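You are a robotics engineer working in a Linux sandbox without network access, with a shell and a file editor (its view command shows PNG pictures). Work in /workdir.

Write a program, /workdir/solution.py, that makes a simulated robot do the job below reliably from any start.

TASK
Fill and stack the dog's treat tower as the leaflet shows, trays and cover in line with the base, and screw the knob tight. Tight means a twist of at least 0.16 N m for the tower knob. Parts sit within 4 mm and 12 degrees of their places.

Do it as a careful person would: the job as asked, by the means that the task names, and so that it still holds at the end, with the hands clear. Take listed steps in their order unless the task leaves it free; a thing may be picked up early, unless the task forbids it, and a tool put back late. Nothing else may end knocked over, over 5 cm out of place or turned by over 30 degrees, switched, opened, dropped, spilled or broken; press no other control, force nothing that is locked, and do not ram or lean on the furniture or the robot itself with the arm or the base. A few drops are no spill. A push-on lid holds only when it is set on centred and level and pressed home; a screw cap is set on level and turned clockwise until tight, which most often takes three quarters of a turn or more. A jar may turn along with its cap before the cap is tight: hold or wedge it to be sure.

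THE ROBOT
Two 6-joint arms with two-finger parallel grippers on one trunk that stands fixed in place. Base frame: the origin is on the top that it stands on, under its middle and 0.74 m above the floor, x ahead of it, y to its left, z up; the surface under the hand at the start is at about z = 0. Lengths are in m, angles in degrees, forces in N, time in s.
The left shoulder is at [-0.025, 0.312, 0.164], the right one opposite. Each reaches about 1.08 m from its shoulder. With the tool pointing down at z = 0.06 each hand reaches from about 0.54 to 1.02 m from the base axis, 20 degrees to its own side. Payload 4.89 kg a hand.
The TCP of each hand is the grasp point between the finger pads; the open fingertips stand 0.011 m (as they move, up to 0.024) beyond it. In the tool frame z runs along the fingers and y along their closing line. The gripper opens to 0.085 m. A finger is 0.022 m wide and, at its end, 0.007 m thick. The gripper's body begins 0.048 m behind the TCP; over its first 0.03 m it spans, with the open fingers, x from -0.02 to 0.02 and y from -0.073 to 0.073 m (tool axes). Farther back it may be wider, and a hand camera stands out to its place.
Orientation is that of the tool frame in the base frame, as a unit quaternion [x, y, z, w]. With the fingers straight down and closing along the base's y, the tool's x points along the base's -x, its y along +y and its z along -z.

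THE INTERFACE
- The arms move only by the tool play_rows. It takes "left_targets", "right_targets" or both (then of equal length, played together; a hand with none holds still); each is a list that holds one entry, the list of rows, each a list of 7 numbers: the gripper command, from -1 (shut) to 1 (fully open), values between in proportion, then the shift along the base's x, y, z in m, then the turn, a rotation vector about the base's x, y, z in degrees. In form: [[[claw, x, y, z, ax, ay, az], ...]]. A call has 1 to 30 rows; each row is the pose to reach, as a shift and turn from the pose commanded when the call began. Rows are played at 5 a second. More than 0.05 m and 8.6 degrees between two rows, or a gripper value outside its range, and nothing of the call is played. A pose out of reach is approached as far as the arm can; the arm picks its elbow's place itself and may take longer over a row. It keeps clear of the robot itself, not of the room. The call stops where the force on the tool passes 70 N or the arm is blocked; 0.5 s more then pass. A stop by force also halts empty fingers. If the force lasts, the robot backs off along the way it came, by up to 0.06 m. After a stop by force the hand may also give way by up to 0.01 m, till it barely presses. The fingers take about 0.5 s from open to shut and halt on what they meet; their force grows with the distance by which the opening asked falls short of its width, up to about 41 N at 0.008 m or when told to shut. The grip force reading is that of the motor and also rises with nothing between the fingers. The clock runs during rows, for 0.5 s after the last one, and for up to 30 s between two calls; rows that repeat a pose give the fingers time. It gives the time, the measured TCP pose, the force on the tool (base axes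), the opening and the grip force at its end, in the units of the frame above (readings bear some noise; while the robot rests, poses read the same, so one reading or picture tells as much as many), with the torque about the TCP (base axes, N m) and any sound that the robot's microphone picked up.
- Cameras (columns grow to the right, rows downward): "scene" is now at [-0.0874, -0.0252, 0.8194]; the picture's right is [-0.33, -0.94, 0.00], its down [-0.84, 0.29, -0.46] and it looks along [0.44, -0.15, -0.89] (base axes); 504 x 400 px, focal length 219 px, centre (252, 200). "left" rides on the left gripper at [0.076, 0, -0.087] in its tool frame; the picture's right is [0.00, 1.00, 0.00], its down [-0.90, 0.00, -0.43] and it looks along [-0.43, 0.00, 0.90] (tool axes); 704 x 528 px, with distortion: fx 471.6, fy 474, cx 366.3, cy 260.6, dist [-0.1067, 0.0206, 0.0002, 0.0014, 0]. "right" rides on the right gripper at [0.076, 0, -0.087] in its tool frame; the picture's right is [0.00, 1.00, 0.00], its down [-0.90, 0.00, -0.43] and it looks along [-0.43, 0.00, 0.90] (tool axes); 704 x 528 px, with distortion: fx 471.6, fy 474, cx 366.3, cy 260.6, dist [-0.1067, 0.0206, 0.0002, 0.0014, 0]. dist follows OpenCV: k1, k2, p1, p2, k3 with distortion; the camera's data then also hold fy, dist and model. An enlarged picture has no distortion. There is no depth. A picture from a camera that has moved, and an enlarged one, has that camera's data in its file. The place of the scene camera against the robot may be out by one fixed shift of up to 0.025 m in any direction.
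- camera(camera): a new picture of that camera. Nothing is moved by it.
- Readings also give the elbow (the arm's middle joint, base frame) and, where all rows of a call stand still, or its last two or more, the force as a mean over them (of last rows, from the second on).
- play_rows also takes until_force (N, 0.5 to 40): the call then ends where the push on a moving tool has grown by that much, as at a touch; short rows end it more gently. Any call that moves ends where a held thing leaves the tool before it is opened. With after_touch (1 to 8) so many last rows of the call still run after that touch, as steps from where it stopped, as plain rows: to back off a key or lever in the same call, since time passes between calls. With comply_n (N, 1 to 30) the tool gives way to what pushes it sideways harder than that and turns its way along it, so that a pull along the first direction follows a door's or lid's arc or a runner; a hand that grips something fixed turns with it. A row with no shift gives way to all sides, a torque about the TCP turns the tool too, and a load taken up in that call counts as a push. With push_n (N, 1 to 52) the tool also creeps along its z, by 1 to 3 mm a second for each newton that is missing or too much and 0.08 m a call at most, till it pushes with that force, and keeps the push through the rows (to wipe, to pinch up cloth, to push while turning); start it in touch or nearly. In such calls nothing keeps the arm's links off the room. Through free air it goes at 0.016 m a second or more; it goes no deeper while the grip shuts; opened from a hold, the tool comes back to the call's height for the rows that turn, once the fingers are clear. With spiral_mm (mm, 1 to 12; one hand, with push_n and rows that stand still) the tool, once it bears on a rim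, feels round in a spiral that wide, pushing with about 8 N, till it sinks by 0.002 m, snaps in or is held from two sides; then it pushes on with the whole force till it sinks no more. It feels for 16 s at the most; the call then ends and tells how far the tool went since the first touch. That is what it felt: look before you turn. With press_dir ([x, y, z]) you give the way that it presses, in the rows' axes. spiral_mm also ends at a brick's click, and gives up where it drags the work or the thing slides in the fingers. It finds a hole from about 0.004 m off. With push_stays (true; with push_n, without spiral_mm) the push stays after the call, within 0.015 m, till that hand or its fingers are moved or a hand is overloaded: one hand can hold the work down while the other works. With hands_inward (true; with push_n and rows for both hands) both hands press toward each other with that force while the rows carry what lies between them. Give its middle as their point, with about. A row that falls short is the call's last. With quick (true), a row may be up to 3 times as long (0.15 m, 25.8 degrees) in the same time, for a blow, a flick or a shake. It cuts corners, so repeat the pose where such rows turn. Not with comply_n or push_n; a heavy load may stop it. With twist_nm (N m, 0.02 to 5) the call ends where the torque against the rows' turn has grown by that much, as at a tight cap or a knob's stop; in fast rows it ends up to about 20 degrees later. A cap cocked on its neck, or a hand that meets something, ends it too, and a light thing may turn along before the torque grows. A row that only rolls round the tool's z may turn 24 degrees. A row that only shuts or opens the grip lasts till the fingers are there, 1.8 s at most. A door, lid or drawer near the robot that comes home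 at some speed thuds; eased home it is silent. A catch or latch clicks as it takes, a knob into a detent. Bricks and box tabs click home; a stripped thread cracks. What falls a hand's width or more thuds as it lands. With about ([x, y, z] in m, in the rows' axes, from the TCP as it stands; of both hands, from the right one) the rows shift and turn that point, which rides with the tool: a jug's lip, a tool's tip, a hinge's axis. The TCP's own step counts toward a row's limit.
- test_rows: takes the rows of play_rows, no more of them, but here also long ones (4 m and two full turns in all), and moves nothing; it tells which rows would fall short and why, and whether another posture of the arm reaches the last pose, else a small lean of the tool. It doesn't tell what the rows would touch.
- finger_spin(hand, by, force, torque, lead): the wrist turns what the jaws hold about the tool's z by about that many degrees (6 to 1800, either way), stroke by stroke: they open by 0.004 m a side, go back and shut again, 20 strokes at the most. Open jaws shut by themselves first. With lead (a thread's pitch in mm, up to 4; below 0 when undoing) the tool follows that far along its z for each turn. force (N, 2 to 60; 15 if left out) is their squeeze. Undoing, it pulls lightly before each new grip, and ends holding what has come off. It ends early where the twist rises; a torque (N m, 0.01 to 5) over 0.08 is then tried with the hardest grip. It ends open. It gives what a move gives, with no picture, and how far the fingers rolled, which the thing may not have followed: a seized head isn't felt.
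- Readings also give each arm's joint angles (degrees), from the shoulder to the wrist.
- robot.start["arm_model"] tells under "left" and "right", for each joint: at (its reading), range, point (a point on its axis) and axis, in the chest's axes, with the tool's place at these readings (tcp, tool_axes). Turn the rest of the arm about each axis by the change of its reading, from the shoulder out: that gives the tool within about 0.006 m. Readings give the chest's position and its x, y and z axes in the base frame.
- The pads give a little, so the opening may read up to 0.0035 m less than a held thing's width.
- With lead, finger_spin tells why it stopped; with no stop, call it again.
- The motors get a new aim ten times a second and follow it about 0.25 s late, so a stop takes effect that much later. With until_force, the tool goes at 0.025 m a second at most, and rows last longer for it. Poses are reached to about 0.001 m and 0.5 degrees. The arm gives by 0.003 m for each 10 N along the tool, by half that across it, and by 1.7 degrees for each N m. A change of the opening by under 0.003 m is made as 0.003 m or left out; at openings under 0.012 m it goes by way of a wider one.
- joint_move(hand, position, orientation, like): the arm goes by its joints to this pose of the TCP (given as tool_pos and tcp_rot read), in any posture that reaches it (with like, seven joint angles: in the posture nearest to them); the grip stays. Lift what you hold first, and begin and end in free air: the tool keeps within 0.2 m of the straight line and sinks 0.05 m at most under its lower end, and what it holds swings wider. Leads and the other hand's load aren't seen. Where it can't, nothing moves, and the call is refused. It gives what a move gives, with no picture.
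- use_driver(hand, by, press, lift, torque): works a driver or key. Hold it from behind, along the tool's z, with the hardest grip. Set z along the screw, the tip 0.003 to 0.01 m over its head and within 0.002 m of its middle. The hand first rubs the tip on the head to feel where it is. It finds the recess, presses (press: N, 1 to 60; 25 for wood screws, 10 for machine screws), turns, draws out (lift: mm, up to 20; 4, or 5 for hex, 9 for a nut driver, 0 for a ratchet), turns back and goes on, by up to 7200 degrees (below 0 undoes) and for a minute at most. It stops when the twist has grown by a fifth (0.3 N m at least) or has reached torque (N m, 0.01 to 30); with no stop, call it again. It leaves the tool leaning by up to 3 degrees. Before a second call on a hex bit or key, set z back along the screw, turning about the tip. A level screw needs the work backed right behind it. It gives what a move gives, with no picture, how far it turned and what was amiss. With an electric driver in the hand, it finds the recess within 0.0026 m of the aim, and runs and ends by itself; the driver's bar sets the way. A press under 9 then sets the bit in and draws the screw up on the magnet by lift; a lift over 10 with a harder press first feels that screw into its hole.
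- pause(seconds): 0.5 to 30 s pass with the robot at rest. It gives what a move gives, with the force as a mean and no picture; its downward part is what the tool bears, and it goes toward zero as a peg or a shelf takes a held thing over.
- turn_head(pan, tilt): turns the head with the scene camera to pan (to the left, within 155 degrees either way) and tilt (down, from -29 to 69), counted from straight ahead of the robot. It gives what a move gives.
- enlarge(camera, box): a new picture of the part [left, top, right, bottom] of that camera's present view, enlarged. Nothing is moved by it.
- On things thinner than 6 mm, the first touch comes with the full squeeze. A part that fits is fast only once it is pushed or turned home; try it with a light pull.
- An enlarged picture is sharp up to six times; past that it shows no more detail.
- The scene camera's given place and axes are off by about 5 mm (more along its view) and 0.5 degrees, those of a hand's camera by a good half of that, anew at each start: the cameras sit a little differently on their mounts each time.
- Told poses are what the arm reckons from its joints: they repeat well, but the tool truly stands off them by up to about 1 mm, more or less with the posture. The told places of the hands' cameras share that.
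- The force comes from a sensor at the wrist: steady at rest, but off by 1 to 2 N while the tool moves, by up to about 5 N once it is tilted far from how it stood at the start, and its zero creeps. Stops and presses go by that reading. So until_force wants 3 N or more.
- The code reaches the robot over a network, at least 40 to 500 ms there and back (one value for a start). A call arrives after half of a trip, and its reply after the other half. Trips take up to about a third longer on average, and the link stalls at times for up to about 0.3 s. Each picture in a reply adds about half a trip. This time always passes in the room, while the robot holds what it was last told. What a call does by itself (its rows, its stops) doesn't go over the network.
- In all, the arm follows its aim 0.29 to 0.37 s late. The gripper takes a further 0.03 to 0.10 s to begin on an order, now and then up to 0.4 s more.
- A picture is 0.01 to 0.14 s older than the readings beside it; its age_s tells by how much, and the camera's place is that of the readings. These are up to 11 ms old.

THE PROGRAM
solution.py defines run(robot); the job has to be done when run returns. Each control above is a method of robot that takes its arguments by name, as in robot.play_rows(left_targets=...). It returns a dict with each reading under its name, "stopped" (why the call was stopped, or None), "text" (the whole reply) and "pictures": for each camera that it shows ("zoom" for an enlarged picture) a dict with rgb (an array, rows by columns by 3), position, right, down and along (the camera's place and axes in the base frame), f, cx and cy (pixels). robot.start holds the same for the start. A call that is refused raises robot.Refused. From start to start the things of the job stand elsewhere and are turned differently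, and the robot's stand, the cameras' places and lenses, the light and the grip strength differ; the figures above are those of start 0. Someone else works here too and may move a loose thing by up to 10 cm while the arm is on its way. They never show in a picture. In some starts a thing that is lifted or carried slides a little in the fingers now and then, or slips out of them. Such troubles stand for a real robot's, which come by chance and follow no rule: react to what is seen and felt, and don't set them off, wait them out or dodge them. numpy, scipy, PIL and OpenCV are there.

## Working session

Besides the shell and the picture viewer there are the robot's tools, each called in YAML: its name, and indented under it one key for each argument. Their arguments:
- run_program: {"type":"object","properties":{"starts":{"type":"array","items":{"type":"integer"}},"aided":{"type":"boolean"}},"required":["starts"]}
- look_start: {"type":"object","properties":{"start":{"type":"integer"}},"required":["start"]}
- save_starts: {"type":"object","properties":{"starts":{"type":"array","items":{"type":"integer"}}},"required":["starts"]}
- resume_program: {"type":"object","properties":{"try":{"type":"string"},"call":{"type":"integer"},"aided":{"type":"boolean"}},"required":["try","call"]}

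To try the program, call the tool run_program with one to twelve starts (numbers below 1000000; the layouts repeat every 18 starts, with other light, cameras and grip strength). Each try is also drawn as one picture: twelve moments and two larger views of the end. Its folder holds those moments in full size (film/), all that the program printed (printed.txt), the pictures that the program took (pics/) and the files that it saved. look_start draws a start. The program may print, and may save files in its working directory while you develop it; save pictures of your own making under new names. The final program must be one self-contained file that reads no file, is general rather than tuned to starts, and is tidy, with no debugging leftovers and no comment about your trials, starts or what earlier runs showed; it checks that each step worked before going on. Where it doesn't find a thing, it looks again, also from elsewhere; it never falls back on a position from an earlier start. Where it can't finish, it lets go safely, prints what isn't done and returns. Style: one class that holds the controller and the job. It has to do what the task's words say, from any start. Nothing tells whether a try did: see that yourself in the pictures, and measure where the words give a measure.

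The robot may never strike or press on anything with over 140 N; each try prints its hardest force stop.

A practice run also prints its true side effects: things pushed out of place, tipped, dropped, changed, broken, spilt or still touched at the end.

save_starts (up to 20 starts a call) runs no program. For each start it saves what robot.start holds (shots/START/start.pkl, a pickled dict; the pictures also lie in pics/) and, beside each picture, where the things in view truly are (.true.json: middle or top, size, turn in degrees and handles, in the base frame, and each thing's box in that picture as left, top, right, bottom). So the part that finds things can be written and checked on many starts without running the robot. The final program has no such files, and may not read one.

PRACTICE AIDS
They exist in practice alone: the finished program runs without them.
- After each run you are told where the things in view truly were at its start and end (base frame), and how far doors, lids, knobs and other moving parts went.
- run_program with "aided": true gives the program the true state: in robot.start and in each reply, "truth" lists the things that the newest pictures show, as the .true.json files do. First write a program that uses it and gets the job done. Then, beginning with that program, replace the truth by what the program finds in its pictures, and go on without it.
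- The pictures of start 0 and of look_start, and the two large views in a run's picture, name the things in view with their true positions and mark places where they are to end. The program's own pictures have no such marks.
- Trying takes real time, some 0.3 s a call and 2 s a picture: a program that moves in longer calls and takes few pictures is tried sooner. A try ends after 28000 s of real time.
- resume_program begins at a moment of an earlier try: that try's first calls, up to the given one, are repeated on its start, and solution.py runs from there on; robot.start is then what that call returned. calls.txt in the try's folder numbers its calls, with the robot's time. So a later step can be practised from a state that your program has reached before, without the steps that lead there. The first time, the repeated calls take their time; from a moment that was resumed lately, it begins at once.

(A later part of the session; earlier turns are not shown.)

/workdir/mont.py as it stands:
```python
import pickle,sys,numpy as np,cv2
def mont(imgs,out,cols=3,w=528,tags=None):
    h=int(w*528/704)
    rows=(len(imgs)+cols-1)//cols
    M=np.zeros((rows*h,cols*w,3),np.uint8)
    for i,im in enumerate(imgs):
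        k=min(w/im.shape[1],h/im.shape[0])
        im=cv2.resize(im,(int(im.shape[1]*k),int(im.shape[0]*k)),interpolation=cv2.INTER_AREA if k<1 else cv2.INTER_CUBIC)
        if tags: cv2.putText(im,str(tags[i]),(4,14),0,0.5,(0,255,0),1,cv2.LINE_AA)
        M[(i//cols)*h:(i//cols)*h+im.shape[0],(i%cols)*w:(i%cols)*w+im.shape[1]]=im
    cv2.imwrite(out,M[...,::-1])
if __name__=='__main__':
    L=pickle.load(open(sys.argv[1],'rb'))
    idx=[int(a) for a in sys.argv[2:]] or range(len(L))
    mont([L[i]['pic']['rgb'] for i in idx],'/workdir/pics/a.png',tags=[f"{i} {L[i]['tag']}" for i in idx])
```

```bash
cd /workdir; cat src/3_see.py src/4_find.py
```

```text
    # ---------------------------------------------------------------- seeing

    @staticmethod
    def outline(kind):
        """Points on a part's edges, with their outward normals and the radius to which the edge is rounded.

        An edge with facing 1 shows only from in front of its wall, and one with -1 only from behind it."""
        def oval(x, y, a, b, step):
            angles = np.linspace(0, 2 * np.pi, max(10, int(np.pi * (a + b) / step)), endpoint=False)
            normals = np.c_[np.cos(angles) / a, np.sin(angles) / b]
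            return np.c_[x + a * np.cos(angles), y + b * np.sin(angles), normals / np.linalg.norm(normals, axis=1)[:, None]]

        def oblong(x, a, b, step, corner):
            us, vs = (np.linspace(corner - half, half - corner, int(2 * half / step)) for half in (a, b))
            return np.array([(x + u, side * b, 0, side) for u in us for side in (-1, 1)]
                            + [(x + side * a, v, side, 0) for v in vs for side in (-1, 1)])

        def bone(x, y, radius, waist, step):
            centres = np.array([(i * x, j * y) for i in (-1, 1) for j in (-1, 1)])
            lobes = np.concatenate([oval(*centre, radius, radius, step) for centre in centres])
            rim = np.concatenate([oblong(0, x, waist, step, 0), lobes[np.any(np.abs(lobes[:, :2]) > (x, waist), 1)]])
            return rim[np.linalg.norm(rim[:, None, :2] - centres, axis=2).min(1) > radius - 1e-6]

        top = SIZE[kind][2]
        if kind == "base":
            plate = oblong(0, 0.1145, 0.0546, 0.006, 0.003)
            marks = [(0, 0.045, 0.0054, 0.005)] + [(i * x, y, 0.0023, 0.003) for i in (-1, 1)
                                                   for x, y in ((0.003, 0.0344), (0.008, 0.0393))]
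            paws = np.concatenate([oval(x, j * y, a, b, 0.0015) for x, y, a, b in marks for j in (-1, 1)])
            loops = [(plate, top - 0.006, 0.005, -1), (plate, 0.006, 0.005, 1), (paws, top + 0.0007, 0, 0)]
        else:
            holes = [oval(0, 0, 0.0106, 0.0106, 0.003)]
            if kind == "treat":
                rim, holes, top = bone(0.016, 0.005, 0.0068, 0.0073, 0.0015), [], 0.0153
            elif kind == "washer":
                rim = oval(0, 0, 0.0188, 0.0188, 0.002)
            elif kind == "knob":
                angles = np.radians(np.arange(0, 360, 5))
                wave = (0.0196 + 0.0012 * np.cos(8 * angles)) * np.exp(1j * angles)
                normals = np.exp(1j * np.angle(np.roll(wave, -1) - np.roll(wave, 1))) * -1j
                rim, holes, top = np.c_[wave.real, wave.imag, normals.real, normals.imag], [], 0.0248
            else:
                rim = bone(0.085, 0.012, 0.017, 0.0225, 0.003)
                if kind == "tray":
                    holes += [oblong(i * POCKET_X, 0.027, 0.0165, 0.003, 0.003) for i in (-1, 1)]
            foot = oval(0, 0, 0.017, 0.017, 0.003) if kind == "knob" else rim[::2]
            chamfer = 0.0012 if kind == "washer" else 0
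            loops = [(rim, top, 0, 0), (foot, 0, 0, 1)] + [(hole, top - chamfer, 0, 0) for hole in holes]
        table = np.concatenate([np.c_[loop[:, :2], [z] * len(loop), loop[:, 2:], [(0, rounding, facing)] * len(loop)]
                                for loop, z, rounding, facing in loops])
        return SimpleNamespace(points=table[:, :3], normals=table[:, 3:6], rounding=table[:, 6], facing=table[:, 7])

    def view(self, picture, camera):
        """A picture with its camera's corrected pose, its colour gradients, and the fingers that stand in it."""
        told = np.eye(4)
        told[:3, :3] = Rotation.from_matrix(np.c_[picture["right"], picture["down"], picture["along"]]).as_matrix()
        told[:3, 3] = picture["position"]
        tone = cv2.GaussianBlur(np.log(picture["rgb"].astype(np.float32) + 24), (0, 0), 0.8)
        gradient = [cv2.Sobel(tone, cv2.CV_32F, i, 1 - i, scale=0.125) for i in (1, 0)]
        pose, fingers = self.pose(*self.scene_shift) @ told, []
        if camera in SIDE:
            pose = told @ self.mount[camera]
            half = self.width(camera) / 2
            tip = np.interp(2 * half, *FINGERTIP)
            for side in (-1, 1):
                fingers += [self.box(self.tool(camera) @ self.pose(y=side * (half + aside)), length, thickness, tip - back, tip - front)
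                            for aside, length, thickness, back, front in ((0.004, 0.024, 0.011, 0.045, -0.001),
                                                                          (0.016, 0.034, 0.036, 0.09, 0.036))]
        return SimpleNamespace(
            rgb=picture["rgb"], tone=tone, gradient=gradient, noise=np.median(np.linalg.norm(gradient[0][::4, ::4], axis=2)),
            told=told, pose=pose, fingers=fingers,
            matrix=np.array([[picture["f"], 0, picture["cx"]], [0, picture.get("fy", picture["f"]), picture["cy"]]]),
            dist=picture.get("dist", np.zeros(5)))

    def look(self, camera):
        return self.view(self.robot.camera(camera=camera)["pictures"][camera], camera)

    @staticmethod
    def project(view, points, camera=None):
        camera = view.pose if camera is None else camera
        local = (points - camera[:3, 3]) @ camera[:3, :3]
        x, y = np.moveaxis(np.clip(local[..., :2] / np.maximum(local[..., 2:], 1e-3), -1.5, 1.5), -1, 0)
        k1, k2, p1, p2, k3 = view.dist
        r = x * x + y * y
        gain = 1 + r * (k1 + r * (k2 + r * k3))
        bent = [x * gain + 2 * p1 * x * y + p2 * (r + 2 * x * x), y * gain + p1 * (r + 2 * y * y) + 2 * p2 * x * y]
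        return np.stack(bent, -1) @ view.matrix[:, :2] + view.matrix[:, 2]

    @staticmethod
    def sample(image, pixels):
        return cv2.remap(image, pixels.astype(np.float32), None, cv2.INTER_LINEAR, borderMode=cv2.BORDER_REPLICATE)

    def in_sight(self, view, points, blockers=()):
        """Which points lie in the picture, with neither a finger nor one of the boxes in front of them."""
        pixels = self.project(view, points)
        seen = np.all((pixels > 3) & (pixels < np.array(view.rgb.shape[1::-1]) - 4), -1)
        for middle, half in (*view.fingers, *blockers):
            eye = (view.pose[:3, 3] - middle[:3, 3]) @ middle[:3, :3]
            rays = (points - view.pose[:3, 3]) @ middle[:3, :3] + 1e-12
            near, far = (-np.sign(rays) * half - eye) / rays, (np.sign(rays) * half - eye) / rays
            seen &= (near.max(-1) < 0) | (near.max(-1) > np.minimum(far.min(-1), 0.995))
        return seen

    def match_edges(self, view, kind, pose, reach, blockers):
        """For each visible point of a part's outline, the picture's edge across it within reach pixels."""
        outline = self.outlines[kind]
        rays = outline.points - self.apply(np.linalg.inv(pose), view.pose[None, :3, 3])
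        tangents = np.cross([0, 0, 1], outline.normals)
        across = np.cross(rays, tangents)
        points = outline.points + across * (outline.rounding / np.linalg.norm(across, axis=1))[:, None]
        shown = outline.facing * np.sum(rays * outline.normals, 1) <= 0
        seen = shown & self.in_sight(view, self.apply(pose, points), blockers)
        if seen.sum() < 12:
            return None
        pixels = self.project(view, self.apply(pose, points[seen]))
        along = self.project(view, self.apply(pose, points[seen] + 0.001 * tangents[seen])) - pixels
        normals = along[:, ::-1] * [1, -1] / np.linalg.norm(along, axis=1)[:, None]
        steps = np.arange(-reach - 0.5, reach + 0.51, 0.5)
        gx, gy = (self.sample(g, pixels[:, None] + steps[:, None] * normals[:, None]) for g in view.gradient)
        nx, ny = normals.T[:, :, None, None]
        strength = np.linalg.norm(gx * nx + gy * ny, axis=2)
        sharp = (strength - 1.5 * np.linalg.norm(gx * ny - gy * nx, axis=2))[:, 1:-1] / view.noise
        before, middle, after = strength[:, :-2], strength[:, 1:-1], strength[:, 2:]
        peaks = (middle > before) & (middle >= after) & (sharp > 1.2)
        merit = peaks * np.clip(sharp, 0, 25) ** 0.5 * np.exp(-0.5 * (steps[1:-1] / (0.6 * reach)) ** 2)
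        best = np.arange(len(pixels)), merit.argmax(1)
        curve = np.minimum(before[best] - 2 * middle[best] + after[best], -1e-9)
        offsets = steps[1:-1][best[1]] + 0.25 * np.clip((before[best] - after[best]) / curve, -1, 1)
        weights = peaks[best] * np.clip(sharp[best] / 6, 0, 1) * np.where(outline.facing[seen] > 0, 0.3, 1)
        return SimpleNamespace(points=points[seen], normals=normals, targets=pixels + offsets[:, None] * normals,
                               offsets=offsets, weights=weights, main=outline.facing[seen] <= 0, share=seen.sum() / shown.sum())

    def edge_errors(self, view, edges, pose, camera=None):
        return np.sum((self.project(view, self.apply(pose, edges.points), camera) - edges.targets) * edges.normals, 1)

    def fit(self, view, kind, guess, reach=0.003, freedom=LYING, blockers=()):
        """Fits a part's outline to the picture, from a guess that is within about reach metres.

        freedom tells how far, in metres and radians, the part may be off the guess along and about its axes.
        The result has the pose, the share of the outline in sight and the share of that which matches; or it is None."""
        pixel = np.linalg.norm(guess[:3, 3] - view.pose[:3, 3]) / view.matrix[0, 0]
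        freedom, shares = np.array(freedom), np.zeros(7)
        fine = max(1.5, 0.0008 / pixel)

        def misfit(edges, shares):
            return self.edge_errors(view, edges, guess @ self.nudge(shares[:6] * freedom)) + shares[6] * SWELL / pixel

        for span in np.geomspace(max(reach / pixel, fine), fine, 5):
            edges = self.match_edges(view, kind, guess @ self.nudge(shares[:6] * freedom), np.ceil(2 * span) / 2, blockers)
            if edges is None:
                return None
            for scale in (0.6 * span, 0.35 * span):
                errors, *nearby = (misfit(edges, shares + step) for step in np.r_[np.zeros((1, 7)), 0.01 * np.eye(7)])
                slopes = (np.array(nearby) - errors) / 0.01
                weighted = slopes * edges.weights / (1 + (errors / scale) ** 2) / (4 * scale**2)
                shares -= np.linalg.solve(weighted @ slopes.T + np.eye(7), weighted @ errors + shares)
        pose = guess @ self.nudge(shares[:6] * freedom)
        hits = (np.abs(misfit(edges, shares)) < 0.7 * fine) * np.minimum(2 * edges.weights, 1)
        return SimpleNamespace(kind=kind, pose=pose, score=hits[edges.main].sum() / max(edges.main.sum(), 12),
                               share=edges.share, edges=edges)

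    def search(self, view, kind, centre, radius, freedom=LYING, blockers=()):
        """The parts of a kind that lie level within a square about a point (x, y, z of their underside), best first."""
        length, _, height = SIZE[kind]
        cell = 0.0025 if length > 0.1 else 0.0012
        margin = int(length * 0.6 / cell) + 3
        count = int(radius / cell) + margin
        xs = np.arange(-count, count + 1) * cell
        plane = np.stack(np.broadcast_arrays(xs, xs[:, None], height), -1) + centre
        blur = 0.4 * cell * view.matrix[0, 0] / np.linalg.norm(view.pose[:3, 3] - centre)
        flat = self.sample(cv2.GaussianBlur(view.tone, (0, 0), blur), self.project(view, plane))
        gx, gy = (cv2.Sobel(flat, cv2.CV_32F, i, 1 - i, scale=0.125) for i in (1, 0))
        field = np.sum((gx + 1j * gy) ** 2, 2)
        field *= self.in_sight(view, plane, blockers) / (np.abs(field) + 0.035**2)
        field = cv2.GaussianBlur(np.dstack([field.real, field.imag]).astype(np.float32), (0, 0), 0.6)

        outline = self.outlines[kind]
        points, normals = (array[outline.facing <= 0] @ [1, 1j, 0] for array in (outline.points, outline.normals))
        points += normals * outline.rounding[outline.facing <= 0]
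        yaws = np.arange(0, SYMMETRY[kind], 3 if length > 0.1 else 7.5)
        scores = []
        for turn in np.exp(1j * np.radians(yaws)):
            stencil = np.zeros((2 * margin + 1,) * 2, complex)
            cells = np.round(points * turn / cell) + margin * (1 + 1j)
            np.add.at(stencil, (cells.imag.astype(int), cells.real.astype(int)), (normals * turn) ** 2 / len(points))
            scores.append(cv2.matchTemplate(field, np.dstack([stencil.real, stencil.imag]).astype(np.float32), cv2.TM_CCORR))
        best, found = np.max(scores, 0), []
        for _ in range(14 if kind == "treat" else 6):
            row, column = np.unravel_index(best.argmax(), best.shape)
            if best[row, column] < 0.13:
                break
            cv2.circle(best, (int(column), int(row)), int(0.02 / cell), 0, -1)
            yaw = yaws[np.argmax([score[row, column] for score in scores])]
            guess = self.pose(*np.add(centre, [xs[column + margin], xs[row + margin], 0]), yaw)
            part = self.fit(view, kind, guess, 1.6 * cell, freedom, blockers)
            if part is not None and part.score > (0.35 if kind == "base" else GOOD_FIT) and part.share > 0.4:
                found.append(part)
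        return found

    def colours(self, view, part, blockers):
        """How unlike a part is to each colour that parts of its size have. Hue counts most, as gloss leaves it alone."""
        def traits(rgb):
            red, green, blue = rgb
            tint = np.array([red - green, (red + green - 2 * blue) / np.sqrt(3)])
            strength = np.linalg.norm(tint) + 0.12 * max(rgb)
            return np.array([*tint / (strength + 0.1 * max(rgb)), 0.2 * np.log(strength + 4), 0.2 * np.log(max(rgb) + 8)])

        spots = {"base": ((0.02, 0.05), (0.06, 0.05), (0.1, 0.05)), "treat": ((0.015, 0.005), (0.005, 0.002)),
                 "washer": ((0.011, 0.011),), "knob": ((0.007, 0.007),)}.get(part.kind, ((0.093, 0.012), (0.02, 0.014)))
        points = self.apply(part.pose, [(i * x, j * y, SIZE[part.kind][2]) for x, y in spots for i in (-1, 1) for j in (-1, 1)])
        seen = self.in_sight(view, points, blockers)
        names = [name for name in COLOURS if SIZE[name[0]][0] == SIZE[part.kind][0]]
        if not seen.any():
            return dict.fromkeys(names, 0.45)
        pixels = self.project(view, points[seen])[:, None] + list(product((-1, 0, 1), repeat=2))
        shown = traits(np.median(self.sample(view.rgb, pixels), (0, 1)))
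        return {name: np.linalg.norm(shown - traits(COLOURS[name])) for name in names}

    # ---------------------------------------------------------------- finding things

    def map_room(self, view):
        """Finds the table's edges and the leaflet, in a picture that shows the whole table."""
        cell = 0.005
        xs, ys = np.arange(-0.3, 1.2, cell), np.arange(-1.2, 1.2, cell)
        plane = np.stack(np.broadcast_arrays(xs[:, None], ys, 0.0), -1)
        tone = self.sample(view.tone, self.project(view, plane))
        hue = tone - tone.mean(2, keepdims=True)
        usual = np.median(hue[(xs > 0.15) & (xs < 0.5)][:, np.abs(ys) < 0.3], (0, 1))
        bare = np.linalg.norm(hue - usual, axis=2) < 0.3 * np.linalg.norm(usual)
        bare &= self.in_sight(view, plane)
        for axis, (places, shares) in enumerate(((xs, bare[:, np.abs(ys) < 0.5].mean(1)),
                                                 (ys, bare[(xs > 0.25) & (xs < 0.7)].mean(0)))):
            total, middle = np.cumsum(shares - 0.25), np.searchsorted(places, (0.3, 0.0)[axis])
            self.table[:, axis] = places[total[:middle].argmin()], places[middle + total[middle:].argmax()]

        half = SIZE["leaflet"][0] / 2
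        grid = np.stack(np.meshgrid(*[np.arange(-0.28, 0.281, cell)] * 2, indexing="ij"), -1)
        best = 0.5
        for yaw in range(-135, -44, 2):
            along, back = np.moveaxis(grid @ self.pose(yaw=yaw)[:2, :2], -1, 0)
            card = (np.abs(along) < half) & (back > 0) & (back < 0.04)
            front = (np.abs(along) < half) & (back < 0) & (back > -0.03)
            sides = (np.abs(np.abs(along) - half - 0.035) < 0.025) & (back > 0) & (back < 0.04)
            stencil = (front / front.sum() + sides / sides.sum()) / 2 - card / card.sum()
            scores = cv2.filter2D(bare.astype(np.float32), -1, stencil)
            i, j = np.unravel_index(scores.argmax(), scores.shape)
            if scores[i, j] > best:
                best, self.leaflet = scores[i, j], self.pose(xs[i], ys[j], 0, yaw)

    def scene_tiles(self):
        """Enlarged pictures of the table, each with the middle of the square that it shows."""
        whole = self.look("scene")
        self.map_room(whole)
        tiles = []
        for x in np.arange(0.1, self.table[1, 0], 0.26):
            for y in np.linspace(self.table[0, 1] + 0.15, self.table[1, 1] - 0.15, 5):
                corners = self.project(whole, np.array([(x + i, y + j, 0) for i in (-0.19, 0.19) for j in (-0.21, 0.21)]))
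                box = np.clip([corners.min(0), corners.max(0)], 0, whole.rgb.shape[1::-1]).astype(int)
                if np.all(box[1] - box[0] > 30):
                    picture = self.robot.enlarge(camera="scene", box=box.ravel().tolist())["pictures"]["zoom"]
                    tiles.append((self.view(picture, "scene"), np.array([x, y, 0])))
        return tiles

    def gather(self, tiles, kinds, freedom=LYING):
        """The parts of these kinds that lie on the table in the pictures, each once and the surest first."""
        seen, parts = [], []
        for (view, centre), kind in product(tiles, kinds):
            blockers = self.fixed_boxes() + ([] if kind == "base" else self.tower_boxes())
            for part in self.search(view, kind, centre, 0.15, freedom, blockers):
                unlike = self.colours(view, part, blockers)
                name = min(unlike, key=unlike.get)
                if name[0] == kind and unlike[name] < 0.4:
                    part.colour = name[1]
                    seen.append(part)
        for part in sorted(seen, key=lambda part: -part.score * part.share**0.3):
            on_table = np.all((self.table[0] < part.pose[:2, 3]) & (part.pose[:2, 3] < self.table[1]))
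            if on_table and not any(self.overlap(part, other) for other in parts):
                parts.append(part)
        return parts

    def overlap(self, a, b):
        """Whether the middle of one part lies within the other."""
        return any(np.all(np.abs((np.linalg.inv(one.pose) @ two.pose)[:2, 3]) < np.array(SIZE[one.kind][:2]) * 0.45)
                   for one, two in ((a, b), (b, a)))

    def survey(self):
        """Finds the base and the loose parts with the scene camera."""
        self.park_both()
        tiles = self.scene_tiles()
        for base in self.gather(tiles, ["base"])[:1]:
            if self.distance("base", self.like(base, self.base), self.base) > 0.008:
                self.base = self.like(base, self.base)
        self.loose = []
        for part in self.gather(tiles, GRIP):
            mirage = any(self.apart(part.pose, other.pose) < 0.008 for other in self.among(self.absent, part))
            if not mirage and len(self.among(self.loose, part)) < len(self.among(self.todo, part)):
                self.loose.append(part)
            self.note("  loose", part.kind, part.colour, round(part.score, 2), round(part.share, 2), any(part is p for p in self.loose), part=(part.kind, part.pose))

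    @staticmethod
    def among(things, like):
        """Those of the things that have the same kind and colour."""
        return [thing for thing in things if (thing.kind, thing.colour) == (like.kind, like.colour)]

    def hover(self, hand, point):
        """The handiest pose from which a hand looks down on a point from over the post's height; or None."""
        now = self.to_polar(hand, self.tool(hand))
        tools = [self.pose(*point[:2], max(point[2] + 0.12, POST_TOP + 0.06), yaw) @ DOWN for yaw in range(0, 360, 30)]
        tools = [tool for tool in tools if self.clearance(hand, tool[None], FULL_OPENING, boxes=self.tower_boxes()) > 0.014]
        return min(tools, key=lambda tool: self.polar_length(now, self.to_polar(hand, tool)), default=None)

    def look_down(self, point):
        """A hand camera's picture of a point; or None if no hand gets over it."""
        for hand in (self.hand, self.other(self.hand)):
            tool = self.hover(hand, point)
            if tool is not None:
                self.use(hand)
                self.opening[hand] = FULL_OPENING
                self.travel(hand, tool)
                return self.look(hand)
        return None

    def sweep(self, kind, colour, near, freedom=LYING):
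        """Searches the table with the hand cameras, outward from a pose. Returns the part's pose."""
        xs, ys = (np.linspace(low + 0.1, high - 0.1, int((high - low) / 0.2) + 1) for low, high in self.table.T)
        for place in sorted([near] + [self.pose(x, y) for x, y in product(xs, ys)], key=lambda place: self.apart(place, near)):
            view = self.look_down([*place[:2, 3], 0.15])
            pose = view and self.spot(view, kind, colour, self.pose(*place[:2, 3]), 0.15, self.tower_boxes(), freedom)
            if pose is not None:
                return pose
        raise self.Trouble(f"the {colour} {kind} is nowhere in sight")

    def like(self, part, pose):
        """Of the poses in which a part looks the same, the one that is turned most like the given one."""
        turn = self.yaw(pose) - self.yaw(part.pose)
        return part.pose @ self.pose(yaw=turn - self.wrap(turn, SYMMETRY[part.kind]))

    def spot(self, view, kind, colour, pose, radius, blockers=(), freedom=LYING):
        """The pose of the part of that kind and colour that lies nearest to a pose, and at its height; or None."""
        def suits(part):
            unlike = self.colours(view, part, blockers)
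            return unlike[kind, colour] < min(0.35, *unlike.values()) + 0.2

        parts = self.search(view, kind, pose[:3, 3], radius, freedom, blockers)
        near = self.fit(view, kind, pose, 0.003, freedom, blockers)
        if near is not None and near.score > GOOD_FIT:
            parts.append(near)
        best = max(filter(suits, parts), default=None,
                   key=lambda part: part.score - 3 * self.distance(kind, self.like(part, pose), pose))
        return best and self.like(best, pose)

    def distance(self, kind, a, b):
        """How far a part's outline goes, at the most, from one pose to another."""
        points = self.outlines[kind].points
        return np.linalg.norm(self.apply(a, points) - self.apply(b, points), axis=1).max()

    def calibrate(self, hand):
        """Finds how a hand's camera sits on its mount, from pictures of the base from all round."""
        self.use(hand)
        facing = self.joints(hand, (self.raised(self.base, 0.2) @ DOWN)[None]).heading[0]
        stands = ((0.0, 0, 0.22), (0.0, 25, 0.21), (-0.09, -10, 0.12))
        sights = []
        for index, yaw in enumerate(np.linspace(-140, 140, 8)):
            back, lean, height = stands[index % 3]
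            tool = self.pose(*self.base[:3, 3], facing + yaw) @ self.pose(x=back, pitch=lean) @ self.pose(z=height) @ DOWN
            if self.clearance(hand, tool[None], FULL_OPENING, boxes=self.tower_boxes()) < 0.015:
                continue
            self.travel(hand, tool)
            view = self.look(hand)
            base = self.spot(view, "base", "grey", self.base, 0.12, self.tower_boxes()[2:], ROUGH)
            if base is None or (sights and self.apart(base, self.base) > 0.02):
                raise self.Trouble("the base is not where it was seen")
            self.base = self.pose(*base[:2, 3], 0, self.yaw(base))
            sights.append((view, self.match_edges(view, "base", base, 2.5, self.tower_boxes()[2:])))

        def errors(x):
            base = self.base @ self.nudge([x[6], x[7], 0, 0, 0, x[8]])
            return np.concatenate([self.edge_errors(view, edges, base, view.told @ self.nudge(x)) * edges.weights * edges.main
                                   for view, edges in sights] + [x[:3] / 0.002, x[3:6] / 0.0035])

        result = least_squares(errors, np.zeros(9), loss="soft_l1", f_scale=0.4, x_scale=0.001)
        self.note("calib", hand, len(sights), result.x[:3] * 1e3, np.degrees(result.x[3:6]), np.percentile(np.abs(result.fun), 80))
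        if len(sights) < 4 or np.percentile(np.abs(result.fun), 80) > 1.0:
            raise self.Trouble(f"the {hand} camera's pictures of the base don't agree")
        self.mount[hand] = self.nudge(result.x)
        self.base = self.base @ self.nudge([*result.x[6:8], 0, 0, 0, result.x[8]])

    def get_bearings(self):
        """Finds the base and the parts, and takes the error out of all three cameras."""
        self.park_both()
        self.base, self.scene_shift = None, np.zeros(3)
        tiles = self.scene_tiles()
        parts = self.gather(tiles, ("base", "tray", "cover"), ROUGH)
        bases = [part for part in parts if part.kind == "base"]
        if not bases:
            raise self.Trouble("the base is not in sight")
        level = np.median([part.pose[2, 3] for part in parts])
        eye = tiles[0][0].pose[:3, 3]
        place = eye + (bases[0].pose[:3, 3] - eye) * (eye[2] - level) / (eye[2] - bases[0].pose[2, 3])
        self.base = self.pose(*place[:2], 0, self.yaw(bases[0].pose))
        for hand in SIDE:
            self.calibrate(hand)
        measured = self.base
        self.scene_shift = measured[:3, 3] - place
        self.note("scene", self.scene_shift * 1e3)
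        self.survey()
        if self.base is not measured or np.linalg.norm(self.scene_shift) > 0.045:
            raise self.Trouble("the base has been moved")
```

```bash
cd /workdir; cat src/5_handle.py src/6_job.py harness.py
```

```text
    # ---------------------------------------------------------------- handling parts

    def grasp(self, kind, offset, lean):
        """The tool's pose in a part's frame, when it grips that far along the part and leans along it."""
        width, height, _ = GRIP[kind]
        corner = 0.011 * np.sin(np.radians(lean))
        tips = self.pose(x=offset - corner, z=max(height, 0.002 + abs(corner)), pitch=lean)
        return tips @ self.pose(z=np.interp(width, *FINGERTIP)) @ DOWN

    def rises(self, tool, heights):
        return np.array([self.raised(tool, height) for height in heights])

    def descent(self, place, load):
        """Tool poses on a load's way down to its place, from over the post."""
        drop = POCKET_DEPTH - GRIP["treat"][1] if load.kind == "treat" else 0
        return self.rises(place @ np.linalg.inv(load.pose), np.linspace(POST_TOP + 0.015 - place[2, 3], drop, 5))

    def room_at_post(self, hand, place, load):
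        return self.clearance(hand, self.descent(place, load), GRIP[load.kind][0] + 0.01, boxes=self.tower_boxes()[2:])

    def plans(self, part, target, failed):
        """The ways to take a part to its place: by which hand, how gripped, and which way round."""
        kind = part.kind
        width, _, offsets = GRIP[kind]
        turns = [self.pose(yaw=yaw) for yaw in range(0, 360, max(SYMMETRY[kind], 30))]
        leans = (0,) if kind == "knob" else (0, -8, -16, -24, -32, 8, 16, 24, 32)
        around = [self.part_box(other.kind, other.pose) for other in self.loose
                  if other is not part and self.apart(other.pose, part.pose) < 0.3]
        around += self.tower_boxes()[2 * (self.apart(part.pose, self.base) < 0.01):]
        plans = []
        for hand, offset, lean in product(SIDE, offsets, leans):
            grasp = self.grasp(kind, offset, lean)
            load = SimpleNamespace(kind=kind, pose=np.linalg.inv(grasp))
            takes, puts = [], []
            for place in (target @ turn for turn in turns):
                room = self.room_at_post(hand, place, load)
                if room > 0.004:
                    puts.append((100 * min(room, 0.016), place, self.to_polar(hand, self.descent(place, load)[0])))
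            for turn, gap in product(turns if puts else (), (0.024, 0.014, 0.008)):
                tools = self.rises(part.pose @ turn @ grasp, (0, 0.025, 0.05))
                room = min(self.clearance(hand, tools, width + gap, boxes=around), self.clearance(hand, tools, width, load) + 0.01)
                repeats = sum(plan.hand == hand and np.allclose(plan.source @ plan.grasp, tools[0], atol=0.3) for plan in failed)
                if room > 0:
                    takes.append((100 * min(room, 0.02) + 50 * gap - 0.5 * repeats, part.pose @ turn, self.to_polar(hand, tools[-1]), gap))
            for (ease, source, here, gap), (room, place, there) in product(takes, puts):
                merit = (ease + room - 0.02 * abs(lean) - 4 * abs(offset) - 2 * offset
                         - 0.3 * self.polar_length(here, there) - 0.2 * (hand != self.hand) - 0.5 * here[1])
                plans.append(SimpleNamespace(merit=merit, part=part, hand=hand, grasp=grasp, load=load, opening=width + gap,
                                             source=source, target=place, info=(hand, offset, lean, ease / 100 - gap / 2, room / 100)))
        return plans

    @staticmethod
    def lift(source):
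        """How far a part goes straight up: a little from the table, and over the post from the tower."""
        return 0.045 if source[2, 3] < 0.01 else POST_TOP + 0.015 - source[2, 3]

    def choose(self, parts, target, failed):
        """The best plan for which there is a clear way from one of these like parts to the tower."""
        plans = [plan for part in parts for plan in self.plans(part, target, failed)]
        for plan in sorted(plans, key=lambda plan: -plan.merit)[:12]:
            lifted = self.raised(plan.source, self.lift(plan.source)) @ plan.grasp
            if self.route(plan.hand, lifted, self.descent(plan.target, plan.load)[0], plan.opening, plan.load):
                self.note("plan", plan.part.colour, plan.part.kind, plan.info)
                return plan
        raise self.Trouble(f"no hand can take the {parts[0].colour} {parts[0].kind} to its place")

    def approach(self, tool, heights):
        """Goes to the first of these heights over a tool pose at which there is room, or else to the last."""
        for goal in self.rises(tool, heights):
            if self.clearance(self.hand, goal[None], self.span(self.hand), self.held, self.tower_boxes()) > 0.012:
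                break
        self.travel(self.hand, goal)

    def take(self, plan):
        """Looks at a part from ever nearer, and grips it."""
        hand, part, kind = plan.hand, plan.part, plan.part.kind
        width, tips, _ = GRIP[kind]
        self.use(hand)
        self.opening[hand] = plan.opening
        self.approach(plan.source @ plan.grasp, (0.11, 0.08, 0.05))
        pose = plan.source
        for height in (SIZE[kind][2] - tips + 0.012, 0, None):
            seen = self.spot(self.look(hand), kind, part.colour, pose, 0.03, self.tower_boxes()[2:])
            if seen is None:
                self.absent.append(part)
            if seen is None or self.distance(kind, seen, pose) > (0.015 if height else 0.003):
                raise self.Trouble(f"the {part.colour} {kind} is not where it was seen")
            self.note("seen", (np.linalg.inv(pose) @ seen)[:3, 3] * 1e3, self.yaw(np.linalg.inv(pose) @ seen), part=(kind, seen))
            pose = seen
            if height:
                self.slide(hand, self.raised(pose @ plan.grasp, height))
            elif height == 0 and self.lower(hand, pose @ plan.grasp, 6, 0.002) > 0.002:
                raise self.Trouble(f"the fingers met something at the {part.colour} {kind}")
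        closed = self.grip(hand, 0.0)
        self.note("grip", closed * 1e3, self.state[f"{hand}_gripper_force"])
        if not -0.005 < closed - width < 0.004:
            raise self.Trouble(f"the fingers missed the {part.colour} {kind}")
        self.held = SimpleNamespace(kind=kind, colour=part.colour, pose=plan.load.pose, source=pose, width=closed)
        self.loose = [other for other in self.loose if other is not part]

    def holding(self):
        return self.held is not None and self.width(self.hand) > self.held.width - 0.004

    def check_hold(self, view):
        """Measures how the held part sits in the fingers."""
        held, tool = self.held, self.tool(self.hand)
        pose, pads = tool @ held.pose, tool @ self.pose(z=0.015)
        best, score = None, 0.35
        for pitches in ((0,), (-7, 7, -15, 15, -25, 25)):
            for pitch, x, z in product(pitches, (0, -0.005, 0.005, -0.01, 0.01), (0, -0.005, 0.005)):
                guess = pads @ self.pose(pitch=pitch) @ np.linalg.inv(pads) @ pose @ self.pose(x=x, z=z)
                fit = self.fit(view, held.kind, guess, 0.003, IN_HAND)
                merit = fit.score - 0.1 * any((pitch, x, z)) - 4 * np.hypot(x, z) - 0.002 * abs(pitch) if fit else 0
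                if merit > score:
                    best, score = fit, merit
            if score > 0.62:
                break
        if not self.holding() or best is None:
            raise self.Trouble(f"the {held.colour} {held.kind} has slipped")
        before, now = (self.project(view, self.apply(where, best.edges.points)) for where in (pose, best.pose))
        moved = np.linalg.norm(now - before, axis=1).mean()
        change = np.linalg.inv(pose) @ best.pose
        self.note("hold", round(score, 2), len(pitches), round(moved, 1), change[:3, 3] * 1e3, Rotation.from_matrix(change[:3, :3]).as_rotvec(degrees=True), part=(held.kind, best.pose))
        if moved > 6:
            held.pose = np.linalg.inv(tool) @ best.pose

    def load_boxes(self):
        return [self.part_box(self.held.kind, self.tool(self.hand) @ self.held.pose)] if self.held else []

    def sight_base(self, view, over):
        """Goes to where, near a pose over the tower, the camera sees most of the base, and measures the base."""
        hand, outline = self.hand, self.outlines["base"]

        def merit(tool):
            if self.clearance(hand, tool[None], self.width(hand), self.held, self.tower_boxes()) < 0.012:
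                return -1
            relative = self.tool(hand) @ np.linalg.inv(tool)
            blockers = [(relative @ middle, half) for middle, half in self.tower_boxes()[1:]] + self.load_boxes()
            seen = self.in_sight(view, self.apply(relative @ self.base, outline.points), blockers)
            return seen[outline.facing < 0].mean() + seen[outline.facing == 0].mean() - self.apart(tool, over)

        shifts = product(np.arange(-0.15, 0.16, 0.05), repeat=2)
        self.travel(hand, max((self.pose(x, y, 0.01) @ over for x, y in shifts), key=merit))
        view = self.look(hand)
        base = self.spot(view, "base", "grey", self.base, 0.03, self.tower_boxes()[1:] + self.load_boxes())
        if base is None or self.apart(base, self.base) > 0.02:
            raise self.Trouble("the tower is not where it was seen")
        self.note("base", (np.linalg.inv(self.base) @ base)[:3, 3] * 1e3, self.yaw(np.linalg.inv(self.base) @ base), part=("base", base))
        self.base = self.pose(*base[:2, 3], 0, self.yaw(base))

    def carry(self, plan):
        """Lifts the held part and brings it over its place. Returns the place, as newly measured."""
        hand, held, place = self.hand, self.held, np.linalg.inv(self.base) @ plan.target
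        if self.slide(hand, self.raised(self.tool(hand), self.lift(held.source)), 0.012):
            raise self.Trouble(f"the {held.colour} {held.kind} didn't come up")
        view = self.look(hand)
        self.check_hold(view)
        self.sight_base(view, self.descent(self.base @ place, held)[0])
        place = self.base @ place
        self.travel(hand, self.descent(place, held)[0])
        return place

    def line_up(self, place, height):
        """Holds the part at a height over its place, however it sits in the fingers by now. Returns the picture."""
        hand, held = self.hand, self.held
        for _ in range(3):
            before = held.pose
            if self.room_at_post(hand, place, held) < 0.002 or self.slide(hand, self.raised(place, height) @ np.linalg.inv(held.pose)):
                raise self.Trouble(f"the {held.colour} {held.kind} has turned in the fingers")
            view = self.look(hand)
            self.check_hold(view)
            if held.pose is before:
                break
        return view

    def let_go(self):
        """Opens the fingers and lifts them straight up, over the post's height."""
        hand = self.hand
        self.grip(hand, min(self.width(hand) + 0.014, FULL_OPENING))
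        self.held = None
        self.slide(hand, self.raised(self.tool(hand), max(POST_TOP + 0.055 - self.tool(hand)[2, 3], 0.03)))

    def put_back(self):
        """Sets the held part down where it was taken."""
        hand, held = self.hand, self.held
        tool = held.source @ np.linalg.inv(held.pose)
        if self.apart(self.tool(hand), tool) > 0.03:
            self.slide(hand, self.raised(self.tool(hand), max(POST_TOP + 0.02 - (self.tool(hand) @ held.pose)[2, 3], 0)), 0.01)
            self.approach(tool, (POST_TOP + 0.02, 0.11, 0.05))
        self.lower(hand, self.raised(tool, -0.002), 5)

    def thread(self, place):
        """Lowers the held part over the post and on to the stack."""
        held = self.held
        self.line_up(place, POST_TOP + 0.008 - place[2, 3])
        if not 0.0008 < self.lower(self.hand, self.raised(place, -0.002) @ np.linalg.inv(held.pose), 8, 0.006) < 0.0045:
            raise self.Trouble(f"the {held.colour} {held.kind} didn't seat on the stack")

    def drop_in(self, place, tray):
        """Lowers the held treat into its pocket, as far as the fingers go."""
        hand, held = self.hand, self.held
        pocket = np.linalg.inv(self.base @ tray.place) @ place
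        seen = self.placed(self.line_up(place, POCKET_DEPTH + 0.012), tray)
        if seen is None or not self.in_line(tray, seen):
            raise self.Trouble(f"the {tray.colour} tray is not as it was put")
        grasp = np.linalg.inv(held.pose)
        tool = seen @ pocket @ self.pose(x=np.copysign(DROP_SHIFT, -self.apply(grasp, [(0, 0, 0.024)])[0, 0])) @ grasp
        tips = self.apply(tool, [(x, 0, np.interp(held.width, *FINGERTIP)) for x in (-0.011, 0.011)])
        tool = self.raised(tool, max(self.height + 0.001 - tips[:, 2].min(), 0))
        self.slide(hand, self.raised(tool, self.tool(hand)[2, 3] - tool[2, 3]))
        if self.lower(hand, tool, 4, 0.003) > 0.003:
            raise self.Trouble(f"the {held.colour} treat didn't go into its pocket")

    def spin(self, by):
        """Turns the knob down its thread. Returns whether it got tight."""
        self.state = self.robot.finger_spin(hand=self.hand, by=by, force=20, torque=TIGHT, lead=THREAD_PITCH_MM)
        self.note("spin", self.state["stopped"], self.state["fingers rolled"], self.tool(self.hand)[:3, 3] * 1e3)
        return "torque" in (self.state["stopped"] or "")

    def start_thread(self, place):
        """Sets the held knob on the post's tip and gives it its first turn."""
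        self.line_up(place, POST_TOP + 0.008 - place[2, 3])
        if self.lower(self.hand, self.raised(place, 0.007) @ np.linalg.inv(self.held.pose), 4, 0.012) > 0.007:
            raise self.Trouble("the knob didn't take the thread")
        self.held = None
        self.spin(540)

    def tighten(self, step, seen):
        """Screws the knob down until two twists in a row find it tight, and checks that it sits on the washer."""
        hand, grasp = self.hand, self.grasp("knob", 0, 0)
        tool = self.like(SimpleNamespace(kind="knob", pose=seen), self.tool(hand) @ np.linalg.inv(grasp)) @ grasp
        self.opening[hand] = GRIP["knob"][0] + 0.02
        self.slide(hand, self.raised(tool, 0.03))
        if self.lower(hand, tool, 6, 0.002) > 0.002:
            raise self.Trouble("the fingers met something at the knob")
        tight = any(self.spin(1800) and self.spin(360) for _ in range(5))
        self.let_go()
        seen = self.placed(self.look(hand), step)
        if not tight or seen is None or seen[2, 3] > step.place[2, 3] + 0.004:
            raise self.Trouble("the knob is not screwed down tight")

    # ---------------------------------------------------------------- the job

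    def steps(self):
        """The leaflet's steps, each with the part's place in the base's frame."""
        steps, z = [], SIZE["base"][2]

        def add(kind, colour, place, tray=None):
            steps.append(SimpleNamespace(kind=kind, colour=colour, place=place, found=place, tray=tray, failed=[]))
            return steps[-1]

        for tray_colour, treat_colour in LAYERS:
            tray = add("tray", tray_colour, self.pose(z=z))
            z += SIZE["tray"][2]
            for x in (-POCKET_X, POCKET_X):
                add("treat", treat_colour, self.pose(x, 0, z - POCKET_DEPTH), tray)
        for kind, colour in (("cover", "orange"), ("washer", "white"), ("knob", "red")):
            add(kind, colour, self.pose(z=z))
            z += SIZE[kind][2]
        return steps

    def find(self, step):
        """The loose parts for a step. If the scene camera shows none, the hand cameras search."""
        near = step.failed[-1].source if step.failed else self.base
        return self.among(self.loose, step) or [
            SimpleNamespace(kind=step.kind, colour=step.colour, pose=self.sweep(step.kind, step.colour, near))]

    def placed(self, view, step):
        """The pose of a step's part, if the picture shows it on the post or in its pocket; else None."""
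        place, blockers = self.base @ step.place, self.tower_boxes()[2:] + self.load_boxes()
        if step.kind == "knob":
            cover = self.spot(view, "cover", "orange", self.raised(self.base, self.height - SIZE["cover"][2]), 0.01, blockers)
            if cover is None:
                return None
            fits = [self.fit(view, "knob", self.pose(*cover[:2, 3], place[2, 3] + z, yaw), 0.002, ON_POST)
                    for z, yaw in product((0, 0.004, 0.008, 0.012), (0, 15, 30))]
            best = max((fit for fit in fits if fit is not None), key=lambda fit: fit.score, default=None)
            seen = best.pose if best is not None and best.score > GOOD_FIT else None
        else:
            seen = self.spot(view, step.kind, step.colour, self.base @ step.found, 0.01, blockers)
        if seen is None or self.apart(seen, place) > 0.008:
            return None
        step.found = np.linalg.inv(self.base) @ seen
        error = np.linalg.inv(place) @ seen
        self.note("placed", step.kind, error[:3, 3] * 1e3, self.yaw(error), part=(step.kind, seen))
        return seen

    def in_line(self, step, seen):
        return step.kind == "treat" or abs(self.wrap(self.yaw(seen) - self.yaw(self.base), SYMMETRY[step.kind])) < 3

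    def bring(self, step, parts):
        """Takes one of the parts to a step's place, and returns where it is seen then."""
        plan = self.choose(parts, self.base @ step.place, step.failed)
        step.failed.append(plan)
        self.take(plan)
        place = self.carry(plan)
        if step.kind == "knob":
            self.start_thread(place)
        elif step.kind == "treat":
            self.drop_in(place, step.tray)
        else:
            self.thread(place)
        self.let_go()
        seen = self.placed(self.look(self.hand), step)
        if seen is None or not (step.kind == "knob" or self.in_line(step, seen)):
            raise self.Trouble(f"the {step.colour} {step.kind} is not in its place")
        return seen

    def do(self, step, again):
        """Does one of the leaflet's steps. After a trouble, it first looks how things stand."""
        seen = None
        if again:
            if step.tray is None:
                self.survey()
            else:
                self.do(step.tray, again)
            seen = self.placed(self.look_down((self.base @ step.place)[:3, 3]), step)
        if seen is None:
            seen = self.bring(step, self.find(step))
        elif step.kind != "knob" and not self.in_line(step, seen):
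            seen = self.bring(step, [SimpleNamespace(kind=step.kind, colour=step.colour, pose=seen)])
        if step.kind == "knob":
            self.tighten(step, seen)

    def withdraw(self):
        """Sets down what the working hand holds, and lifts the hand away."""
        if self.holding():
            self.put_back()
        self.let_go()

    def persist(self, action):
        """Does an action, and tries it anew after a trouble."""
        for attempt in range(TRIES):
            try:
                return action(attempt > 0)
            except (self.Trouble, self.robot.Refused) as trouble:
                self.note("TROUBLE", trouble, self.width(self.hand) * 1e3, self.tool(self.hand)[:3, 3] * 1e3)
                self.look(self.hand)
                self.withdraw()
                if attempt == TRIES - 1:
                    raise

    def note(self, *words, part=None):
        pass

    def build(self):
        while self.todo:
            step = self.todo[0]
            if step.kind in ("tray", "cover"):
                self.height = step.place[2, 3] + SIZE[step.kind][2]
            self.persist(lambda again: self.do(step, again))
            self.todo.pop(0)
        self.park_both()

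    def run(self):
        self.state = self.robot.turn_head(pan=0, tilt=62)
        for hand in SIDE:
            self.slide(hand, self.raised(self.tool(hand), max(0.45 - self.tool(hand)[2, 3], 0)), 0.04)
            self.rest[hand] = self.tool(hand)
        self.persist(lambda again: self.get_bearings())
        self.build()


def run(robot):
    TreatTower(robot).run()
import sys,os,time,pickle,traceback; sys.path.insert(0,'/workdir')
from tower import *
np.set_printoptions(precision=1,suppress=True,linewidth=200)
class Spy:
    def __init__(s,r): s._r=r; s.start=r.start; s.Refused=r.Refused; s.n=0; s.t=0; s.truth=None; s.shots=[]
    def __getattr__(s,name):
        f=getattr(s._r,name)
        def g(**k):
            r=f(**k); s.n+=1; s.t=r.get('time_s',s.t)
            if r.get('truth') and r.get('pictures') and 'zoom' not in r['pictures']: s.truth=r['truth']
            return r
        return g
class Dev(TreatTower):
    def note(self,*w,part=None):
        w=['%.2f'%x if isinstance(x,float) else str(tuple(round(float(y),3) if not isinstance(y,str) else y for y in x)) if isinstance(x,tuple) else str(x) for x in w]
        if part and self.robot.truth:
            k,P=part; c=self.apply(P,[(0,0,SIZE[k][2]/2 if k!='base' else 0.0765)])[0]
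            ts=[t for t in self.robot.truth if k in t['name']]
            if ts:
                t=min(ts,key=lambda t:np.linalg.norm(c-t['centre']))
                w.append('| err %s %.1f'%((c-t['centre'])*1e3,self.wrap(self.yaw(P)-t['yaw'],SYMMETRY[k])))
        with open('log.txt','a') as f: f.write('%d %.0fs c%.0f '%(self.robot.n,self.robot.t,time.process_time())+' '.join(w)+'\n')
    def look(self,camera):
        v=super().look(camera)
        self.robot.shots.append(dict(n=self.robot.n,camera=camera,pose=v.pose,told=v.told,fingers=v.fingers,matrix=v.matrix,dist=v.dist,base=self.base,height=self.height,
            held=None if self.held is None else dict(vars(self.held)),tool=self.tool(camera) if camera in SIDE else None,truth=self.robot.truth))
        return v
    def snap(self,tag):
        import copy
        self.saves=getattr(self,'saves',{}); self.saves[self.robot.n]=copy.deepcopy({k:v for k,v in vars(self).items() if k not in('robot','state','outlines','saves')})
        self.note('SNAP',tag)
    def do(self,step,again):
        if not again: self.snap(step.colour+' '+step.kind)
        return super().do(step,again)
    def resumed(self): self.build()
    def dump(self):
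        keep={k:v for k,v in vars(self).items() if k not in('robot','state','outlines','saves')}
        pickle.dump(dict(shots=self.robot.shots,me=keep,saves=getattr(self,'saves',None)),open('dev.pkl','wb'))
def run(robot):
    T=Dev(Spy(robot))
    try:
        if robot.start['time_s']>1:
            import glob
            r,n=open('/workdir/resume.txt').read().split()[:2]
            D=pickle.load(open(glob.glob(f'/workdir/runs/{r}*/dev.pkl')[0],'rb'))
            T.robot.n=int(n); vars(T).update(D['saves'][int(n)]); T.resumed()
        else: T.run()
    except Exception: 
        T.note(traceback.format_exc()); print(traceback.format_exc().splitlines()[-1])
    T.dump()
```

```bash
cd /workdir; ls runs | tail -20; ls runs/021_start1 runs/021_start1/pics | head -50; cat rv.py vt.py sh1.py lg.sh pm.py; head -c 1500 runs/021_start1/log.txt; nproc
```

```text
012_start7
013_start7
014_start7
015_start7
016_start7
017_start7
018_start7
019_start7
020_start0
020_start11
020_start5
020_start9
021_start1
021_start10
021_start12
021_start2
021_start3
021_start4
021_start6
021_start8
runs/021_start1:
calls.txt
dev.pkl
film
film.png
log.txt
pics
printed.txt
solution.py

runs/021_start1/pics:
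000_left.json
000_left.png
000_right.json
000_right.png
000_scene.json
000_scene.png
010_scene.json
010_scene.png
011_zoom.json
011_zoom.png
012_zoom.json
012_zoom.png
013_zoom.json
013_zoom.png
014_zoom.json
014_zoom.png
015_zoom.json
015_zoom.png
016_zoom.json
016_zoom.png
017_zoom.json
017_zoom.png
018_zoom.json
018_zoom.png
019_zoom.json
019_zoom.png
020_zoom.json
020_zoom.png
021_zoom.json
021_zoom.png
022_zoom.json
022_zoom.png
023_zoom.json
023_zoom.png
024_zoom.json
024_zoom.png
026_zoom.json
026_zoom.png
027_right.json
from vt import *
import glob,json
from mont import mont
def load(run):
    d=glob.glob(f'/workdir/runs/{run}*')[0]; D=pickle.load(open(d+'/dev.pkl','rb'))
    T=mk(0); vars(T).update(D['me'])
    F=[f for f in sorted(glob.glob(d+'/pics/*.png'),key=lambda f:int(f.split('/')[-1].split('_')[0])) if 'zoom' not in f and '/000_' not in f]
    J=[(f,np.array(json.load(open(f[:-3]+'json'))['position'])) for f in F]
    i=0
    for s in D['shots']:
        while np.linalg.norm(J[i][1]-s['told'][:3,3])>2e-4 or s['camera'] not in J[i][0]: i+=1
        s['file']=J[i][0]; i=min(i+1,len(J)-1)
    return T,D['shots']
def view(T,s):
    rgb=cv2.imread(s['file'])[...,::-1].copy(); m=s['matrix']; t=s['told']
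    v=T.view(dict(rgb=rgb,right=t[:3,0],down=t[:3,1],along=t[:3,2],position=t[:3,3],f=m[0,0],fy=m[1,1],cx=m[0,2],cy=m[1,2],dist=s['dist']),'scene')
    v.pose=s['pose']; v.fingers=s['fingers']; T.base=s['base']; T.height=s['height']
    return v
def crop(T,v,p,k=4,w=130,h=100):
    u,c=T.project(v,T.apply(p.pose,[(0,0,SIZE[p.kind][2]/2)]))[0].astype(int); im=draw(T,v,[p],k)
    return im[max(0,k*(c-h)):k*(c+h),max(0,k*(u-w)):k*(u+w)]
import pickle,numpy as np,time,sys
from types import SimpleNamespace
from tower import *
def mk(s=0): return TreatTower(SimpleNamespace(start=pickle.load(open(f'/workdir/shots/{s}/start.pkl','rb'))))
def kind_of(n):
    for k in SIZE:
        if k in n: return k
def settool(T,h,tool,w=0.085):
    T.state=dict(T.state); T.state[h+'_tool_pos']=tool[:3,3]; T.state[h+'_tcp_rot']=Rotation.from_matrix(tool[:3,:3]).as_quat(); T.state[h+'_width']=w
def draw(T,v,parts,k=1):
    im=cv2.resize(v.rgb,None,fx=k,fy=k,interpolation=cv2.INTER_CUBIC)
    for p in parts:
        uv=T.project(v,T.apply(p.pose,p.edges.points)); e=np.abs(T.edge_errors(v,p.edges,p.pose))
        for (a,b),x,w in zip(uv,e,p.edges.weights): cv2.circle(im,(int(((a+.5)*k-.5)*16),int(((b+.5)*k-.5)*16)),10,(0,255,0) if x<1.2 and w>0.1 else (255,0,255),-1,cv2.LINE_AA,4)
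    return im
import sys
from rv import *
run=sys.argv[1]; T,S=load(run); ims=[];lab=[]
for n in map(int,sys.argv[2:]):
    s=[s for s in S if s['n']==n][0]; v=view(T,s)
    ps=[SimpleNamespace(kind='base',pose=s['base'])] if s['base'] is not None else []
    im=v.rgb.copy()
    if s['held']:
        h=s['held']; ps.append(SimpleNamespace(kind=h['kind'],pose=s['tool']@h['pose']))
        if s['truth']:
            c=ps[-1].pose[:3,3]; ts=[t for t in s['truth'] if h['kind'] in t['name']]
            if ts: t=min(ts,key=lambda t:np.linalg.norm(c-t['centre'])); print(n,t['name'],t['centre'],t['yaw'],'tilt',t['tilt'],t['foot_top_z'])
    for p in ps:
        P=T.apply(p.pose,T.outlines[p.kind].points[T.outlines[p.kind].facing<=0]); 
        for u in T.project(v,P)[T.in_sight(v,P)]: cv2.circle(im,tuple(int(round(x)) for x in u),1,(0,255,0),-1)
    ims.append(im); lab.append(str(n))
cols=2 if len(ims)<=4 else 3
mont(ims,'/workdir/pics/a.png',cols,1400//cols,lab)
for d in /workdir/runs/$1*; do echo "== $d"; grep -E "${2:-TROUBLE|calib|scene|Error|Trouble}" $d/log.txt | cut -c1-${3:-170}; tail -1 $d/log.txt | cut -c1-120; done
import sys,glob,cv2
from mont import mont
d=glob.glob(f'/workdir/runs/{sys.argv[1]}*')[0]
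F=sorted(glob.glob(d+'/pics/*.png'))
a=sys.argv[2:]
if a[0].startswith('-'): F=F[int(a[0]):]
elif ':' in a[0]: lo,hi=map(int,a[0].split(':')); F=[f for f in F if lo<=int(f.split('/')[-1].split('_')[0])<=hi and 'zoom' not in f]
else: F=[f for f in F if int(f.split('/')[-1].split('_')[0]) in map(int,a)]
n=len(F); cols=2 if n<=4 else 3 if n<=9 else 4
mont([cv2.imread(f)[...,::-1].copy() for f in F],'/workdir/pics/a.png',cols,1500//cols,[f.split('/')[-1] for f in F])
22 22s c15 TROUBLE the base is not in sight 85.10 [ -63.2 -238.3  700.2]
25 44s c15 TROUBLE the right hand has no clear way 85.10 [ -63.  -237.9  729.4]
28 47s c15 TROUBLE the right hand has no clear way 85.10 [ -63.4 -238.3  735.4]
31 50s c15 TROUBLE the right hand has no clear way 85.10 [ -62.2 -238.7  736.3]
34 53s c15 TROUBLE the right hand has no clear way 85.10 [ -62.2 -238.4  736. ]
37 56s c15 TROUBLE the right hand has no clear way 85.10 [ -62.2 -238.4  736. ]
40 59s c15 Traceback (most recent call last):
  File "solution.py", line 47, in run
    else: T.run()
          ~~~~~^^
  File "/workdir/tower.py", line 1182, in run
    self.persist(lambda again: self.get_bearings())
    ~~~~~~~~~~~~^^^^^^^^^^^^^^^^^^^^^^^^^^^^^^^^^^^
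  File "/workdir/tower.py", line 1157, in persist
    return action(attempt > 0)
  File "/workdir/tower.py", line 1182, in <lambda>
    self.persist(lambda again: self.get_bearings())
                               ~~~~~~~~~~~~~~~~~^^
  File "/workdir/tower.py", line 803, in get_bearings
    self.park_both()
    ~~~~~~~~~~~~~~^^
  File "/workdir/tower.py", line 398, in park_both
    self.park(hand)
    ~~~~~~~~~^^^^^^
  File "/workdir/tower.py", line 393, in park
    self.travel(hand, self.park_pose(hand))
    ~~~~~~~~~~~^^^^^^^^^^^^^^^^^^^^^^^^^^^^
  File "/workdir/tower.py", line 378, in travel
    raise self.Trouble(f"the {hand} hand has no clear way")
tower.TreatTower.Trouble: the right hand has no clear way

2
```

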